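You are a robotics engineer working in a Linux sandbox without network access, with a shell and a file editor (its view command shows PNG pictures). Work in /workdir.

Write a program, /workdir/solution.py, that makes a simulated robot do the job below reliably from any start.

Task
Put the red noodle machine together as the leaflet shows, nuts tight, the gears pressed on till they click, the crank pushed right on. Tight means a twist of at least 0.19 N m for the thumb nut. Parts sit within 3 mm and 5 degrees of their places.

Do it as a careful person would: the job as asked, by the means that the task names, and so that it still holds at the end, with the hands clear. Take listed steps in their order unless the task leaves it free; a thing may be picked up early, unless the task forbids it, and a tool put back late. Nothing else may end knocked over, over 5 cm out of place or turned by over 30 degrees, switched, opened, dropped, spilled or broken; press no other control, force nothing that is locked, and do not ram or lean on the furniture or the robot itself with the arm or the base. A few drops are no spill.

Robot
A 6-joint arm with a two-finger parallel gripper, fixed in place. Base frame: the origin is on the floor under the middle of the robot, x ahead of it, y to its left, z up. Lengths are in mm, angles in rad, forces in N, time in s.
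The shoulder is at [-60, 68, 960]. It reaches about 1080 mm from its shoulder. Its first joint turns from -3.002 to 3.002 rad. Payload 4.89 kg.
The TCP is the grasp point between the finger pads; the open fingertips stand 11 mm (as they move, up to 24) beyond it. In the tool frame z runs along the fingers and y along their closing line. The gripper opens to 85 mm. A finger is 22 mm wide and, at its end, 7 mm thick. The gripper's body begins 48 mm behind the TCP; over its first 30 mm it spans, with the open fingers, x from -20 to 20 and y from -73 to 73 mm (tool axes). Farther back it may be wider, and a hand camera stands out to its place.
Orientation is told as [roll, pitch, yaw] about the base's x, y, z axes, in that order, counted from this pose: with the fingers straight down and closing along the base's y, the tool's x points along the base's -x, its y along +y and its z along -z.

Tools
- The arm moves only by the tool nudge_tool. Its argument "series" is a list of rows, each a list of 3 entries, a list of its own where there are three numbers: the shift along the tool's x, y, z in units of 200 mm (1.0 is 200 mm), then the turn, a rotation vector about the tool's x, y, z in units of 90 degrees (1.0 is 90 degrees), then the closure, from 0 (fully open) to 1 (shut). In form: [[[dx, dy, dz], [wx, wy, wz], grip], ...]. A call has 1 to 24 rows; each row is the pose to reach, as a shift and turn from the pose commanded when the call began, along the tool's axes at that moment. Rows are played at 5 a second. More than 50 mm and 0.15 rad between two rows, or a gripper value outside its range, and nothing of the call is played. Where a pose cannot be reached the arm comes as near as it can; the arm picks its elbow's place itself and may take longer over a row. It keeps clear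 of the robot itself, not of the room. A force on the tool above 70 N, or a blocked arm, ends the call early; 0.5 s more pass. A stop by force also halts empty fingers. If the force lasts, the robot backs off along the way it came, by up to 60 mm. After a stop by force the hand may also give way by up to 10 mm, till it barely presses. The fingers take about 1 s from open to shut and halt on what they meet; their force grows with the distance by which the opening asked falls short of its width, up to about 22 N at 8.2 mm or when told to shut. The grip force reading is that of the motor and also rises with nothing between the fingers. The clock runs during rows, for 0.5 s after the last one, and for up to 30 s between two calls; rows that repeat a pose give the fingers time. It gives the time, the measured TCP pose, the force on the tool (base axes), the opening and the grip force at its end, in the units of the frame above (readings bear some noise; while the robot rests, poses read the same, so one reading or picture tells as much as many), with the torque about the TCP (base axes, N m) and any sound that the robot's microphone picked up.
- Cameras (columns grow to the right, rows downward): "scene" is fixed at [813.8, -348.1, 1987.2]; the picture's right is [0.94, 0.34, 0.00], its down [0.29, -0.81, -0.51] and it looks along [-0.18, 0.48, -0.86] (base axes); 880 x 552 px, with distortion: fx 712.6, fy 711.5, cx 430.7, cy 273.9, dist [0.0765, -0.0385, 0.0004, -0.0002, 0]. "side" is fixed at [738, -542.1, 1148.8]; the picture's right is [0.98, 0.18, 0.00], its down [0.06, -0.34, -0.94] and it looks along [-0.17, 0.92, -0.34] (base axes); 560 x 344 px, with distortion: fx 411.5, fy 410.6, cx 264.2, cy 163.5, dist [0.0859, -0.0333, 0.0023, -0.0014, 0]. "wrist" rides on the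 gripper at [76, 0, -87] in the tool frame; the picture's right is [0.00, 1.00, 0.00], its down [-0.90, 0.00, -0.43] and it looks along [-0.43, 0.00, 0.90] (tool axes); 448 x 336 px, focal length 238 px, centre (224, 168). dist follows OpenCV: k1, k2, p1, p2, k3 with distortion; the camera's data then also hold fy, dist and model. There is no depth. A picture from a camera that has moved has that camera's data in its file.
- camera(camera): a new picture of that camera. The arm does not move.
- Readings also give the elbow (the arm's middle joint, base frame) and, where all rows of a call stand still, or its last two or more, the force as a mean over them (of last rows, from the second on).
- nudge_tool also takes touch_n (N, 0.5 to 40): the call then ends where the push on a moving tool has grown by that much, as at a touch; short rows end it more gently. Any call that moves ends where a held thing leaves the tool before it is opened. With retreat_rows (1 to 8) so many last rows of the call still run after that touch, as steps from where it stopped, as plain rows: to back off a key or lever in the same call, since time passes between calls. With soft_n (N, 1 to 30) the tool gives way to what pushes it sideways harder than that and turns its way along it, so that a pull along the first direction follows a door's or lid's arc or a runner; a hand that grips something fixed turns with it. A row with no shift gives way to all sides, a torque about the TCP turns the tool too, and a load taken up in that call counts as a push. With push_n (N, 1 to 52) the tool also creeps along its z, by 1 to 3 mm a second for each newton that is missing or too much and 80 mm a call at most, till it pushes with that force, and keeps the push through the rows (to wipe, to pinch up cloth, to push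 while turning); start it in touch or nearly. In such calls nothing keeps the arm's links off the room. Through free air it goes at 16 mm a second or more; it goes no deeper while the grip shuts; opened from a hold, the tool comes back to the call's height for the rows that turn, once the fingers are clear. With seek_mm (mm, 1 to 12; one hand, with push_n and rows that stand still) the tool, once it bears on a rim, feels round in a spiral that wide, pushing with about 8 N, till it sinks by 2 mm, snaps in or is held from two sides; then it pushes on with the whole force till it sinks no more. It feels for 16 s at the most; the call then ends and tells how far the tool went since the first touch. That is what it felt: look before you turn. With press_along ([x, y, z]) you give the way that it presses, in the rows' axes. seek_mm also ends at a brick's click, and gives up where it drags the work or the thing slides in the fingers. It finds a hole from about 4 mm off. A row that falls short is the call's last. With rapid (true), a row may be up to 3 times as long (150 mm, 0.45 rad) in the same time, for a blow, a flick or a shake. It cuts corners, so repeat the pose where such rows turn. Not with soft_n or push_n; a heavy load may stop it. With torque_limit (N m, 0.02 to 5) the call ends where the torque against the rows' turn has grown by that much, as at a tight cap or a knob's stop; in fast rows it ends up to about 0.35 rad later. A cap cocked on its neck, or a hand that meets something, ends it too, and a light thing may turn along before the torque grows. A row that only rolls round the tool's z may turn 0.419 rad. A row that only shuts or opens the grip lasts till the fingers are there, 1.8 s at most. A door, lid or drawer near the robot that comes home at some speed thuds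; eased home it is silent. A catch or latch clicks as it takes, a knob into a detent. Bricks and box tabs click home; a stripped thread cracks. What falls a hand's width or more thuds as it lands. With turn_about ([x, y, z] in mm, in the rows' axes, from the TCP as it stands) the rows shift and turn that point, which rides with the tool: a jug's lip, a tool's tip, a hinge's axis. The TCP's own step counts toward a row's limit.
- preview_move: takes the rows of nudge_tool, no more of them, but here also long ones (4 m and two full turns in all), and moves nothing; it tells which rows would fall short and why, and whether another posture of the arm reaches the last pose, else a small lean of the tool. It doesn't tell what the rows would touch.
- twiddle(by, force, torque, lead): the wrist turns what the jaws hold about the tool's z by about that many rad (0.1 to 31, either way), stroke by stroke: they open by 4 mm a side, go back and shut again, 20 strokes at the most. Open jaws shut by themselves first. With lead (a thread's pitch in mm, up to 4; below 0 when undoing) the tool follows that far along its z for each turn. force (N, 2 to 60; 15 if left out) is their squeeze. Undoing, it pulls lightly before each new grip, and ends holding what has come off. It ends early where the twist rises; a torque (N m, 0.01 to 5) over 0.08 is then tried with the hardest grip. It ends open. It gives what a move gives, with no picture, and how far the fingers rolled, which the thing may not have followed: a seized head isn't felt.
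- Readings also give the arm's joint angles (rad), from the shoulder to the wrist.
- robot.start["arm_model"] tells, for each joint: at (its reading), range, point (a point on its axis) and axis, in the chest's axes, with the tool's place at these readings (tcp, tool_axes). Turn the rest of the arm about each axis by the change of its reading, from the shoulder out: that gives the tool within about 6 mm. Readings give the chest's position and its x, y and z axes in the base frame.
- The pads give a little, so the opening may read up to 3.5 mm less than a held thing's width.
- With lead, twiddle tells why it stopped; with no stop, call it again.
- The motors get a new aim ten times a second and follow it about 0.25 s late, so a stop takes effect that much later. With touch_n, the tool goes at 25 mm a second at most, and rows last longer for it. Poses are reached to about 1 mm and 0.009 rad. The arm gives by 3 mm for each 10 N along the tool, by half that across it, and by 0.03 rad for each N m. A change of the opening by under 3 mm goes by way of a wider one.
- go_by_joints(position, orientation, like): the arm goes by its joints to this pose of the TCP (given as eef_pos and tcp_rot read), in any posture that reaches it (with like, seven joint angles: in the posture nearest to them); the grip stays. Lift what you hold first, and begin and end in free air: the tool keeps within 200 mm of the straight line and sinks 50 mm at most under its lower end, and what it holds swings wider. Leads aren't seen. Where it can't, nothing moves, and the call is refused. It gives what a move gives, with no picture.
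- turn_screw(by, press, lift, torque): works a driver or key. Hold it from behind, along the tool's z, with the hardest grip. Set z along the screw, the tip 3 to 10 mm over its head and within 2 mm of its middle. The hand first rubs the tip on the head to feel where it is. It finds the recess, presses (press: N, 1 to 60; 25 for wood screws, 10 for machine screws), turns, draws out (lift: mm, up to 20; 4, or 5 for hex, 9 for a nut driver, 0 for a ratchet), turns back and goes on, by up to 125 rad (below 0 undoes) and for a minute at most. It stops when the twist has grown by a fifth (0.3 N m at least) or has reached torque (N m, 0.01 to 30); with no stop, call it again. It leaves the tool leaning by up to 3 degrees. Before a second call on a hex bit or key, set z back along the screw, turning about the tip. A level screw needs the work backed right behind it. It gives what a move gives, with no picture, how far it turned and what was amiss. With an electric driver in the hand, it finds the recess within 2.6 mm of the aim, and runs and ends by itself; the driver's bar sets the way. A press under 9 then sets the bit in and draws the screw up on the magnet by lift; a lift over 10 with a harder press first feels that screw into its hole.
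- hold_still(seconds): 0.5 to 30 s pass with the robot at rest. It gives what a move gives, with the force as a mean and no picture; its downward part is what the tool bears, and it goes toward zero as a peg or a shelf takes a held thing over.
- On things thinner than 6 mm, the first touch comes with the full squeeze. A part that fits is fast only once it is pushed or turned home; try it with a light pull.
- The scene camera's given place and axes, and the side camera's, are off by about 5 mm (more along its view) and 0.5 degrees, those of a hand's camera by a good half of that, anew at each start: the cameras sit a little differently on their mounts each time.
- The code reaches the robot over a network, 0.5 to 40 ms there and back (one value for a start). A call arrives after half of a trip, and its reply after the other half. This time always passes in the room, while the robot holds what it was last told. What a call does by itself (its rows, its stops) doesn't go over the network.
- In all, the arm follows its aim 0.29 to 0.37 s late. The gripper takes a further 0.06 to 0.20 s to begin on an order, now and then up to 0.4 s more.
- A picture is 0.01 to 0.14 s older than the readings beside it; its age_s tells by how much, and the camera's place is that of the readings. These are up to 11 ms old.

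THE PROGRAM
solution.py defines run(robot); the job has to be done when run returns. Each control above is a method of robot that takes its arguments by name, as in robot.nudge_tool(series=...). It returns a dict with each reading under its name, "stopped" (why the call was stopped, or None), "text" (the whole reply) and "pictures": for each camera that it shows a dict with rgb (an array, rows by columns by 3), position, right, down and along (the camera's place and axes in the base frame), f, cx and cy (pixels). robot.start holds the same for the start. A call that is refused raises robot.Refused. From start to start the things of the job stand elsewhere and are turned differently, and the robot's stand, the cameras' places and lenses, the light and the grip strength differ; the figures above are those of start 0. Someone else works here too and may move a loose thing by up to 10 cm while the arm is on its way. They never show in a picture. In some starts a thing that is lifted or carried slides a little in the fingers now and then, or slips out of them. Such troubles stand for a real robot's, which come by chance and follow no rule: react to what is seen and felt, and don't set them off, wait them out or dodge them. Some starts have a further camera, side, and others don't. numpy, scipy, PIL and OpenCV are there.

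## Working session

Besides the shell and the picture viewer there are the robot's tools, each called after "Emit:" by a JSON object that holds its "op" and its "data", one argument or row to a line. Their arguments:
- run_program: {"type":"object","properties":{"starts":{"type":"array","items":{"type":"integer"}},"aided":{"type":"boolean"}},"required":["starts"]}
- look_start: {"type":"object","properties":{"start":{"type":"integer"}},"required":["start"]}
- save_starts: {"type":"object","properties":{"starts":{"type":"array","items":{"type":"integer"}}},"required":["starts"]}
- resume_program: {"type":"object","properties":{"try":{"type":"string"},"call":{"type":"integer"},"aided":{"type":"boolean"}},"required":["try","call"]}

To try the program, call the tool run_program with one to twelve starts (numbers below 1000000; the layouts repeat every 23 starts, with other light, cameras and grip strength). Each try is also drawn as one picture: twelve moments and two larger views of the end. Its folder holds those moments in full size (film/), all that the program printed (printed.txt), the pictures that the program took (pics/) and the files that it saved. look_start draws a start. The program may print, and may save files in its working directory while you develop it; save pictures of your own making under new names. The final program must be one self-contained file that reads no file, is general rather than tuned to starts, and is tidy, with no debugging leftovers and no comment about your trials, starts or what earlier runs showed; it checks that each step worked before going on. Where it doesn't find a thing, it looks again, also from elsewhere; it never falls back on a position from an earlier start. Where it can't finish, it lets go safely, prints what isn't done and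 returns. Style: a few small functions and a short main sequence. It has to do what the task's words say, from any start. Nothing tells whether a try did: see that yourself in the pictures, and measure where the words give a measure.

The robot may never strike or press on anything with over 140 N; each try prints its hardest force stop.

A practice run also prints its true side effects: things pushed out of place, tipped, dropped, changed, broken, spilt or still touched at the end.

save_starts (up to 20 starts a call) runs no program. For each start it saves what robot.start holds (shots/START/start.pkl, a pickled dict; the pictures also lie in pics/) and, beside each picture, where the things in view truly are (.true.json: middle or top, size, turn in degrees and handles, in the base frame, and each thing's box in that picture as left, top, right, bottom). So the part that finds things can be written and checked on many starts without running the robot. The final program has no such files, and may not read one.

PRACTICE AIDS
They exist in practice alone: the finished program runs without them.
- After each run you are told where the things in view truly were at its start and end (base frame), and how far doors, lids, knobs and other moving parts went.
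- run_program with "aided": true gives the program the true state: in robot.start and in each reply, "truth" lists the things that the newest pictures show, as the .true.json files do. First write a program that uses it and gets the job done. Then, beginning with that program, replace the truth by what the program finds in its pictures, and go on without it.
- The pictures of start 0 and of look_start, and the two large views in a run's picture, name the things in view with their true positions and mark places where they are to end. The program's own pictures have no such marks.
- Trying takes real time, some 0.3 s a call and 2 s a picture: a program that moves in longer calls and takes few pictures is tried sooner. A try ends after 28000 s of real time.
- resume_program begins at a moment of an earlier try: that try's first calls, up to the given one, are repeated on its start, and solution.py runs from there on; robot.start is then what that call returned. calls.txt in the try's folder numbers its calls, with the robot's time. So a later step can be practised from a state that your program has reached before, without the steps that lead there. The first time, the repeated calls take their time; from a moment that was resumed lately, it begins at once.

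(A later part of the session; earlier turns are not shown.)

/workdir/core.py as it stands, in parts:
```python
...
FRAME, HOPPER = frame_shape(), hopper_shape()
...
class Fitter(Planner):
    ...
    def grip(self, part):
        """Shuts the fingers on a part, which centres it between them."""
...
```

```bash
cd /workdir
cat > sm2.sh <<'E'
#!/bin/bash
grep -h 'trying again\|MOVE\|SEARCH\|FRAME anew\|TROUBLE\|DROP\|TUMBLE\|^== [0-9]* ' runs/$1/log.txt | sed 's/; trying again//; s/MOVE \([a-z]*\).*/MOVE/; s/FRAME anew.*/FRAME/; s/^== \([0-9]*\).*/OK\1/; s/DROP \([a-z]*\).*/\nDROP \1/; s/TUMBLE \([a-z]*\).*/\nTUMBLE \1/; s/SEARCH \(#[0-9]*\) [a-z ]* \(None\|0\|50\|-50\)/S\1/; s/there is no good way to grip.*/NOGRIP/; s/the .* is not where it was/GONE/; s/the fingers met something.*/MET/; s/\] [0-9.]* -\?[0-9]* >/]/;s/\. / /g' | uniq -c | sed 's/^ *1 //' | tr -s ' ' | tr '\n' '|' | sed 's/||/\n/g' | cut -c1-${2:-330}; echo
E
chmod +x sm2.sh; for n in 36 37 39 33; do echo "--- $n"; ./sm2.sh 024_start$n; done
```

```text
--- 36
OK0|OK3| |DROP smooth| S#140 [139 139 29.] up [ 0 -0.01 1 ] 0.59 336|OK4|OK7| |DROP bar| S#252 [-228 -10 11.] up [-0 1 0.03] 0.60 553|OK8| |TUMBLE thumb| S#332 [-301 -104 17.] up [ 1 0 -0.] 0.59 95| MOVE|OK9| |DROP gear| S#491 [-296 -64 21.] up [0.55 0.66 0.51] 0.52 132|OK13| |TUMBLE gear| S#600 [-269 -93 14.] up [1 0 0.] 0.58 1

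--- 37
OK0|OK3| |DROP smooth| S#142 [329 65 25.] up [-0 0.77 0.64] 0.63 300|OK4|OK7| |DROP bar| S#257 [-283 -17 11.] up [-0 1 -0.] 0.59 610| MOVE| 8 NOGRIP|TROUBLE 7 the bar could not be put in| |TUMBLE thumb| S#743 [-420 -59 17.] up [ 1 -0 -0.] 0.49 61| MOVE|OK9| |DROP gear| S#900 [-318 -57 14.] up [ 1 0 -0.] 0.55 132|OK13|TROUBLE 13 

--- 39
OK0|the drive roller cannot be gripped as it lies|NOGRIP|OK3| |DROP smooth| S#151 [306 135 24.] up [-0 -0.01 1 ] 0.67 396|OK4|OK7| |DROP bar| S#260 [-159 111 14.] up [ 0 -0.88 0.48] 0.50 386| MOVE|GONE| S#371 [394 96 22.] up [-0.04 1 0.02] 0.41 403| MOVE|the fingers did not close on the bar| MOVE|MET| MOVE|the fingers did not cl

--- 33
OK0|NOGRIP|OK3| |DROP smooth| S#145 [302 158 9.] up [ 0 -0.03 1 ] 0.28 27| S#158 [164 98 39.] up [0.23 0.87 0.44] 0.16 -99| S#214 [330 225 41.] up [-0.03 -0.03 1 ] 0.28 -28| S#227 [319 -60 38.] up [-0 -0.06 1 ] 0.18 -10| S#284 [-509 230 54.] up [0 0.12 0.99] 0.14 -101| S#297 [309 -60 38.] up [-0 -0.05 1 ] 0.20 30| S#353 [305 157
```

```bash
cd /workdir; ls; wc -l src/*.py src_old3/*.py; cat sm2.sh; cat sm.sh
```

```text
D.pkl
F28.pkl
F34.pkl
F36.pkl
F37.pkl
F39.pkl
F44.pkl
G28.pkl
G34.pkl
G36.pkl
G37.pkl
G39.pkl
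G44.pkl
K0.pkl
K1.pkl
K15.pkl
K17.pkl
K2.pkl
K20.pkl
K22.pkl
K7.pkl
K9.pkl
R.pkl
ba.py
build.py
core.py
dev
ed.py
ev.py
explore.py
frame19.pkl
full.txt
geo.py
lb.py
lib0.py
log.txt
mk.py
models.py
mont.py
n14.pkl
o1.txt
o2.txt
pics
r9.sh
rect.py
runs
shots
sm.sh
sm2.sh
solution.py
src
src_old1
src_old2
src_old3
st.py
start0
sv.py
t1.py
t10.py
t11.py
t12.py
t13.py
t14.py
t15.py
t16.py
t17.py
t18.py
t19.py
t2.py
t20.py
t21.py
t22.py
t23.py
t24.py
t25.py
t26.py
t27.py
t28.py
t29.py
t3.py
t30.py
t31.py
t32.py
t33.py
t34.py
t35.py
t36.py
t37.py
t38.py
t39.py
t4.py
t40.py
t41.py
t42.py
t43.py
t44.py
t45.py
t46.py
t47.py
t48.py
t49.py
t5.py
t6.py
t7.py
t8.py
t9.py
tb.py
v
views.pkl
vis.py
z.py
   180 src/a_geom.py
    58 src/b_parts.py
   151 src/c_arm.py
    84 src/d_handling.py
   301 src/e_vision.py
   220 src/f_bench.py
   129 src/g_plan.py
   276 src/h_job.py
    12 src/i_main.py
   176 src_old3/a_geom.py
    58 src_old3/b_parts.py
   151 src_old3/c_arm.py
    55 src_old3/d_handling.py
   270 src_old3/e_vision.py
   213 src_old3/f_bench.py
   105 src_old3/g_plan.py
   276 src_old3/h_job.py
    12 src_old3/i_main.py
  2727 total
#!/bin/bash
grep -h 'trying again\|MOVE\|SEARCH\|FRAME anew\|TROUBLE\|DROP\|TUMBLE\|^== [0-9]* ' runs/$1/log.txt | sed 's/; trying again//; s/MOVE \([a-z]*\).*/MOVE/; s/FRAME anew.*/FRAME/; s/^== \([0-9]*\).*/OK\1/; s/DROP \([a-z]*\).*/\nDROP \1/; s/TUMBLE \([a-z]*\).*/\nTUMBLE \1/; s/SEARCH \(#[0-9]*\) [a-z ]* \(None\|0\|50\|-50\)/S\1/; s/there is no good way to grip.*/NOGRIP/; s/the .* is not where it was/GONE/; s/the fingers met something.*/MET/; s/\] [0-9.]* -\?[0-9]* >/]/;s/\. / /g' | uniq -c | sed 's/^ *1 //' | tr -s ' ' | tr '\n' '|' | sed 's/||/\n/g' | cut -c1-${2:-330}; echo
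#!/bin/bash
# sm.sh RUN: troubles per start
for d in runs/$1_*; do echo "-- ${d#*start}: $(grep -h 'trying again\|MOVE\|SEARCH\|FRAME anew\|TROUBLE' $d/log.txt | sed 's/; trying again//; s/MOVE \([a-z]*\).*/MOVE \1/; s/FRAME anew.*/FRAME/' | uniq -c | tr -s ' ' | tr '\n' '|' | cut -c1-600) $(grep '^==' $d/log.txt | tail -1)"; done
```

```bash
cd /workdir; cat src/h_job.py src/i_main.py
```

```text
# ---------------------------------------------------------------- taking parts and putting them in

ASIDES = ((0, 0), (1.3, 0), (-1.3, 0), (0, 1.2), (0, -1.2), (2.6, 0), (-2.6, 0))
PUSHED_ON = {GEAR: 16.1, CRANK: 24.6}        # how far the face to push on is from the part's origin


class Fitter(Planner):
    """Takes the parts from the table and puts them into the frame."""
    grasp = source = None                    # how the held part was gripped, and the tool's pose where it came free

    @property
    def pads(self):
        """The middle of the grip, in the tool's frame."""
        return pose(z=tip_reach(self.grasp.width) - 5)

    # ------------------------------------------------------------ picking up and setting down

    def choose_grasp(self, part, goal):
        self.grasp = self.plan_grasp(part, goal)
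        if not self.grasp:
            raise Trouble(f'the {part.shape.name} cannot be gripped as it lies')
        return part.T @ self.grasp.hold

    def take(self, part, goal):
        """Looks at a part from close by, grips it and lifts it out."""
        arm, tool = self.arm, self.choose_grasp(part, goal)
        views = [self.look_from(tool @ pose(-50, 30, -110)), self.look_from(tool @ pose(z=-55))]
        self.confirm(part, views)
        tool = self.choose_grasp(part, goal)
        print('  take', part.shape.name, 'tilt %.0f cost %.2f' % (np.degrees(tilt_of(tool)), self.grasp.cost), self.grasp[2:])  # DEV
        arm.open_to(self.grasp.opening)
        self.approach(tool @ pose(z=-45))
        for back in (20, 0):
            if arm.line(tool @ pose(z=-back), step=5, touch_n=6):
                self.balked.append(tool)
                raise Trouble(f'the fingers met something at the {part.shape.name}')
        self.confirm(part, views + [self.look()])
        self.grip(part)
        self.source, lifted = self.leaving(part, arm.T)
        arm.play(arm.route(arm.T, self.source, 5) + arm.route(self.source, lifted, 7))
        self.check_held(self.look())

    def grip(self, part):
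        """Shuts the fingers on a part, which centres it between them."""
        arm, width = self.arm, self.grasp.width
        arm.open_to(0)
        if not width - 4.5 < arm.width < width + 2:
            raise Trouble(f'the fingers did not close on the {part.shape.name}')
        self.loose.remove(part)
        self.held, arm.least_width = part.carried(inv(arm.T)), max(1.5, width - 7)
        self.held.T[1, 3] -= (self.held.T @ self.grasp.hold @ self.pads)[1, 3]

    def check_held(self, view):
        """Measures the part in the fingers; it is taken to have slid only where that fits clearly better."""
        part, pads, tries = self.held.carried(self.arm.T), self.arm.T @ self.pads, []
        fall = unit(-pads[2, :3] * (1, 0, 1))
        for x, drop, pitch in itertools.product((-4, -2, 0, 2, 4), (0, 2.5, 5, 7.5, 10), (-.06, 0, .06)):
            slid = part.carried(pads @ pose(*fall * drop + (x, 0, 0), ry=pitch) @ inv(pads))
            tries.append(fit(slid, [view], (1, .2, .5, .005, .02, .005), reaches=(4, 2.5, 1.5), pivot=pads))
            tries[-1].evidence -= 20 + 2 * drop
        best, same = max(tries, key=lambda t: t.evidence), fit(part, [view], (.1, .2, .1, .005, .002, .005), reaches=(2, 1.5, 1.5), pivot=pads)
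        print(f'   #{CALLS[0]} held', d6(inv(pads) @ same.T @ inv(part.T) @ pads).round(1), '%.0f' % same.evidence, d6(inv(pads) @ best.T @ inv(part.T) @ pads).round(1), '%.0f w%.1f' % (best.evidence + 20, self.arm.width))  # DEV
        if best.evidence > same.evidence and part.shape is not WIPER:
            same = best
        self.held = same.carried(inv(self.arm.T))

    def push(self, way, force):
        """Pushes along a way until the tool goes no further."""
        for _ in range(6):
            before = self.arm.T
            self.arm.press(way, force)
            if (self.arm.T - before)[:3, 3] @ way < .7:
                break

    def release(self):
        self.arm.open_to(self.grasp.width + 5)
        self.held = None
        self.withdraw()

    def withdraw(self):
        back = self.arm.T @ pose(z=-32)
        self.arm.play(self.arm.route(self.arm.T, back, 8) + self.arm.route(back, self.arm.within_reach(shifted(back, UP * 20)), 10))

    def choose_placing(self, goal):
        """Where the held part is to go; the grasp as planned counts if the grasp as measured leaves too little room."""
        placing = self.placing(inv(self.held.T), self.grasp.width, goal) or self.placing(self.grasp.hold, self.grasp.width, goal)
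        if not placing:
            raise Trouble(f'the hand has no room to let go of the {self.held.shape.name}')
        return placing

    def set_down(self, T, rests_at):
        """Lowers the held part to a pose until it stands, and lets go."""
        self.travel(shifted(T, UP * 35) @ inv(self.held.T))
        self.check_held(self.look())
        self.arm.line(shifted(T, UP * 2) @ inv(self.held.T), step=3, touch_n=4)
        self.push(-UP, 3)
        part = Thing(self.held.shape, rests_at)
        self.release()
        self.loose.append(part)

    def fetch(self, shape, seat):
        """Takes the handiest part of a shape; first moves it, or what is in its way, if it could not go to its seat else."""
        for _ in range(4):
            goal = self.seat_goal(shape, seat)
            plans = [(self.plan_grasp(part, goal), part) for part in self.locate(shape)]
            grasp, part = min(plans, key=lambda plan: plan[0].cost if plan[0] else np.inf)
            if grasp:
                return self.take(part, goal)
            mover, spot = self.plan_move(part, goal)
            print('  MOVE', mover.shape.name, d6(mover.T).round(), d6(spot.poses[0]).round())  # DEV
            self.take(mover, spot)
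            self.set_down(self.choose_placing(spot)[0], spot.poses[0])
        raise Trouble(f'the {shape.name} could not be taken')

    # ------------------------------------------------------------ putting in

    def tool_for(self, seat, back=0.):
        """Where the tool must be for the held part to stand that far before its seat."""
        return self.frame.T @ shifted(seat, np.multiply(HANDLING[self.held.shape].way, back)) @ inv(self.held.T)

    def stand_off(self, seat):
        """How far the held part is from its seat."""
        return (inv(self.frame.T) @ self.arm.T @ self.held.T - seat)[:3, 3] @ HANDLING[self.held.shape].way

    def bring(self, seat, back):
        """Carries the held part to a distance before its seat, and looks at it and at the frame there."""
        self.travel(self.tool_for(seat, back))
        view = self.look()
        self.check_held(view)
        if self.follow_frame(view):
            self.travel(self.tool_for(seat, back))

    def enter_askew(self, seat):
        """A wiper is hardly shorter than the gap between the walls, so it goes down askew and is turned straight there."""
        for turn in (.3, -.3):
            askew = seat @ pose(rz=turn)
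            if self.arm.reaches(self.tool_for(askew, 26), self.tool_for(askew, 80)):
                break
        self.bring(askew, 80)
        if self.arm.line(self.tool_for(askew, 29), step=5, touch_n=4):
            raise Trouble('the wiper did not go between the walls')
        self.arm.play([self.tool_for(seat @ pose(rz=turn * k), 29) for k in (.7, .4, .25, .15, .07, 0)])

    def insert(self, seat):
        """Brings the held part into its seat; where it lands on a rim, it is drawn back and tried a little to one side."""
        arm, shape, how = self.arm, self.held.shape, HANDLING[self.held.shape]
        goal = self.seat_goal(shape, seat)
        twin, short = self.choose_placing(goal)
        seat, arm.heard = inv(self.frame.T) @ twin, ''
        if shape is WIPER:
            self.enter_askew(seat)
        else:
            self.bring(seat, goal.lead)
            arm.line(self.tool_for(seat, how.entry + 10), step=5, touch_n=4)
        for a, b in ASIDES:
            self.check_held(self.look())
            aim, inward = shifted(seat, (a, b, 0) if how.way[2] else (0, a, b)), -self.frame.T[:3, :3] @ how.way
            for back in (6, 3):
                arm.line(self.tool_for(aim, how.entry + back), step=3)
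            arm.line(self.tool_for(aim, short - 1), step=2, touch_n=5)
            print('  at', shape.name, off(self, seat), 'tilt %.0f' % np.degrees(tilt_of(arm.T)), 'short', short)  # DEV
            if self.stand_off(seat) > short + 1 or not short:
                self.push(inward, 8)
            print('  pushed', off(self, seat), arm.reply['force'], arm.reply['ft_torque'])  # DEV
            if self.stand_off(seat) < short + 4.5:
                return
            arm.line(shifted(arm.T, -inward * (how.entry + 8 - self.stand_off(seat))), step=4)
        raise Trouble(f'the {shape.name} did not go in')

    def tighten(self, seat):
        """Turns the nut down its stud, from straight above, until the twist says that it is tight; tells whether it did."""
        arm, stud = self.arm, (self.frame.T @ seat)[:3, 3]
        tool = tool_at(stud + UP * (6.5 + tip_reach(26)), np.arctan2(stud[1], stud[0]))
        arm.open_to(38)
        self.approach(shifted(tool, UP * 35))
        tight = False
        for _ in range(6):
            tool = tool_at(tool[:3, 3], lean_and_yaw(arm.T)[1])
            if tight or arm.line(tool, step=4, touch_n=6):
                break
            tight = 'rose to the torque' in arm.note(self.robot.twiddle(by=31, force=15, torque=.26, lead=1.))['text']
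            print('  twiddled', ((arm.T - tool)[:3, 3]).round(1))  # DEV
            if arm.width < 34 and not tight:
                arm.open_to(38)
        arm.line(shifted(arm.T, UP * 45), step=12)
        return tight

    def press_home(self, shape, seat):
        """Pushes a gear along its shaft till it clicks, or the crank to its stop, with the shut fingertips; tells whether it is home."""
        arm, outward = self.arm, self.frame.T[:3, :3] @ HANDLING[shape].way
        home = moved(self.frame.T @ seat, (PUSHED_ON[shape], 0, 0)) + outward * 11 + UP * (tip_reach(0) - 6)
        tools = [tool_at(home, yaw_of(self.frame.T) + turn) for turn in (0, np.pi)]
        tool = min(tools, key=lambda T: norm(turn_of(inv(T) @ arm.T)) + 9 * (not arm.reaches(T, shifted(T, UP * 50 + outward * 20))))
        arm.open_to(0)
        self.approach(shifted(tool, UP * 45 + outward * 20))
        arm.line(shifted(tool, outward * 20), step=5, touch_n=5)
        arm.line(shifted(tool, -outward * 2), step=2, touch_n=4)
        for force in (4, 8, 14, 18):
            arm.press(-outward, force, rows=10)
            print('  home', force, ((arm.T - tool)[:3, 3] @ self.frame.T[:3, :3]).round(1), (arm.reply['force'] @ self.frame.T[:3, :3]).round(1), arm.heard)  # DEV
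            if 'snap' in arm.heard:
                break
        left = (arm.T - tool)[:3, 3] @ outward
        arm.line(shifted(arm.T, outward * 10), step=4)
        arm.line(shifted(arm.T, UP * 50), step=12)
        return abs(left) < 2.5 if shape is CRANK else 'snap' in arm.heard

    def is_seated(self, shape, seat, within):
        """Whether the part is seen so near its seat, from where the hand is or else from several sides."""
        def seen(views, twins):
            seats = [shifted(seat, np.multiply(HANDLING[shape].way, back)) for back in range(0, within, 3)]
            parts = [Thing(shape, self.frame.T @ at @ twin) for at in seats for twin in twins]
            fits = [(fit(part, views, (1.5, 1.5, 1.5, .02, .02, .02), self.around()), part) for part in parts]
            best, part = max(fits, key=lambda pair: pair[0].evidence)
            print('  inspect', len(views), ((best.centre - part.centre) @ self.frame.T[:3, :3]).round(1), '%.2f' % best.support)  # DEV
            return best.support > .3 and norm(best.centre - part.centre) < 3
        if seen([self.look()], ONLY):
            return True
        views = self.look_round((self.frame.T @ seat)[:3, 3], SEAT_BEARINGS)
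        self.follow_frame(views[-1])
        return seen(views, ROUND if shape is CRANK else ONLY)

    # ------------------------------------------------------------ a whole step

    def back_off(self):
        """After trouble: gives up what has slipped away, and takes the hand out of the work."""
        arm = self.arm
        if self.held and not arm.least_width:
            self.held, self.last_seen = None, arm.T[:3, 3]
        if self.held:
            arm.line(shifted(arm.T, UP * 40), step=5, touch_n=15)
        else:
            arm.open_to(arm.width + 8)
            self.withdraw()

    def mount_part(self, shape, seat):
        """One step of the leaflet, tried again where it goes wrong."""
        inserted, self.slacks = False, SLACKS[:-1]
        for _ in range(8):
            try:
                if self.held and (self.held.shape is not GEAR or shape is not GEAR):
                    self.put_back()
                if not inserted:
                    if not self.held:
                        self.fetch(shape, seat)
                        mark(self, f'{len(self.fitted)}h')  # DEV
                    self.insert(seat)
                    self.release()
                    inserted = True
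                fast = self.tighten(seat) if shape is NUT else shape not in PUSHED_ON or self.press_home(shape, seat)
                if not self.is_seated(shape, seat, 3 if fast else 12):
                    inserted, self.last_seen = False, moved(self.frame.T @ seat, shape.centre)
                    raise Trouble(f'the {shape.name} is not in its seat')
                if fast:
                    self.fitted.append(Thing(shape, seat))
                    return
            except (Trouble, self.robot.Refused) as trouble:
                print(f'{trouble}; trying again')
                self.back_off()
        raise Failure(f'the {shape.name} could not be put in')

    def put_back(self):
        """Sets the held part down where it came from."""
        self.set_down(*[self.source @ self.held.T] * 2)

    def stand_clear(self):
        """Lets go safely of what is still held, and lifts the hand away."""
        try:
            if self.held:
                self.put_back()
        except (Trouble, self.robot.Refused):
            if self.arm.least_width:
                self.arm.least_width = None
                self.push(-UP, 3)
                self.release()
        self.arm.line(self.arm.within_reach(shifted(self.arm.T, UP * 120)), step=20, touch_n=15)
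# ---------------------------------------------------------------- the job

def run(robot):
    fitter = Fitter(robot)
    try:
        fitter.survey()
        for shape, seat in STEPS:
            fitter.mount_part(shape, seat)
        print('The noodle machine is put together.')
    except (Failure, robot.Refused) as failure:
        print(f'Stopped, as {failure}. Not in place:', ', '.join(shape.name for shape, _ in STEPS[len(fitter.fitted):]))
    fitter.stand_clear()
```

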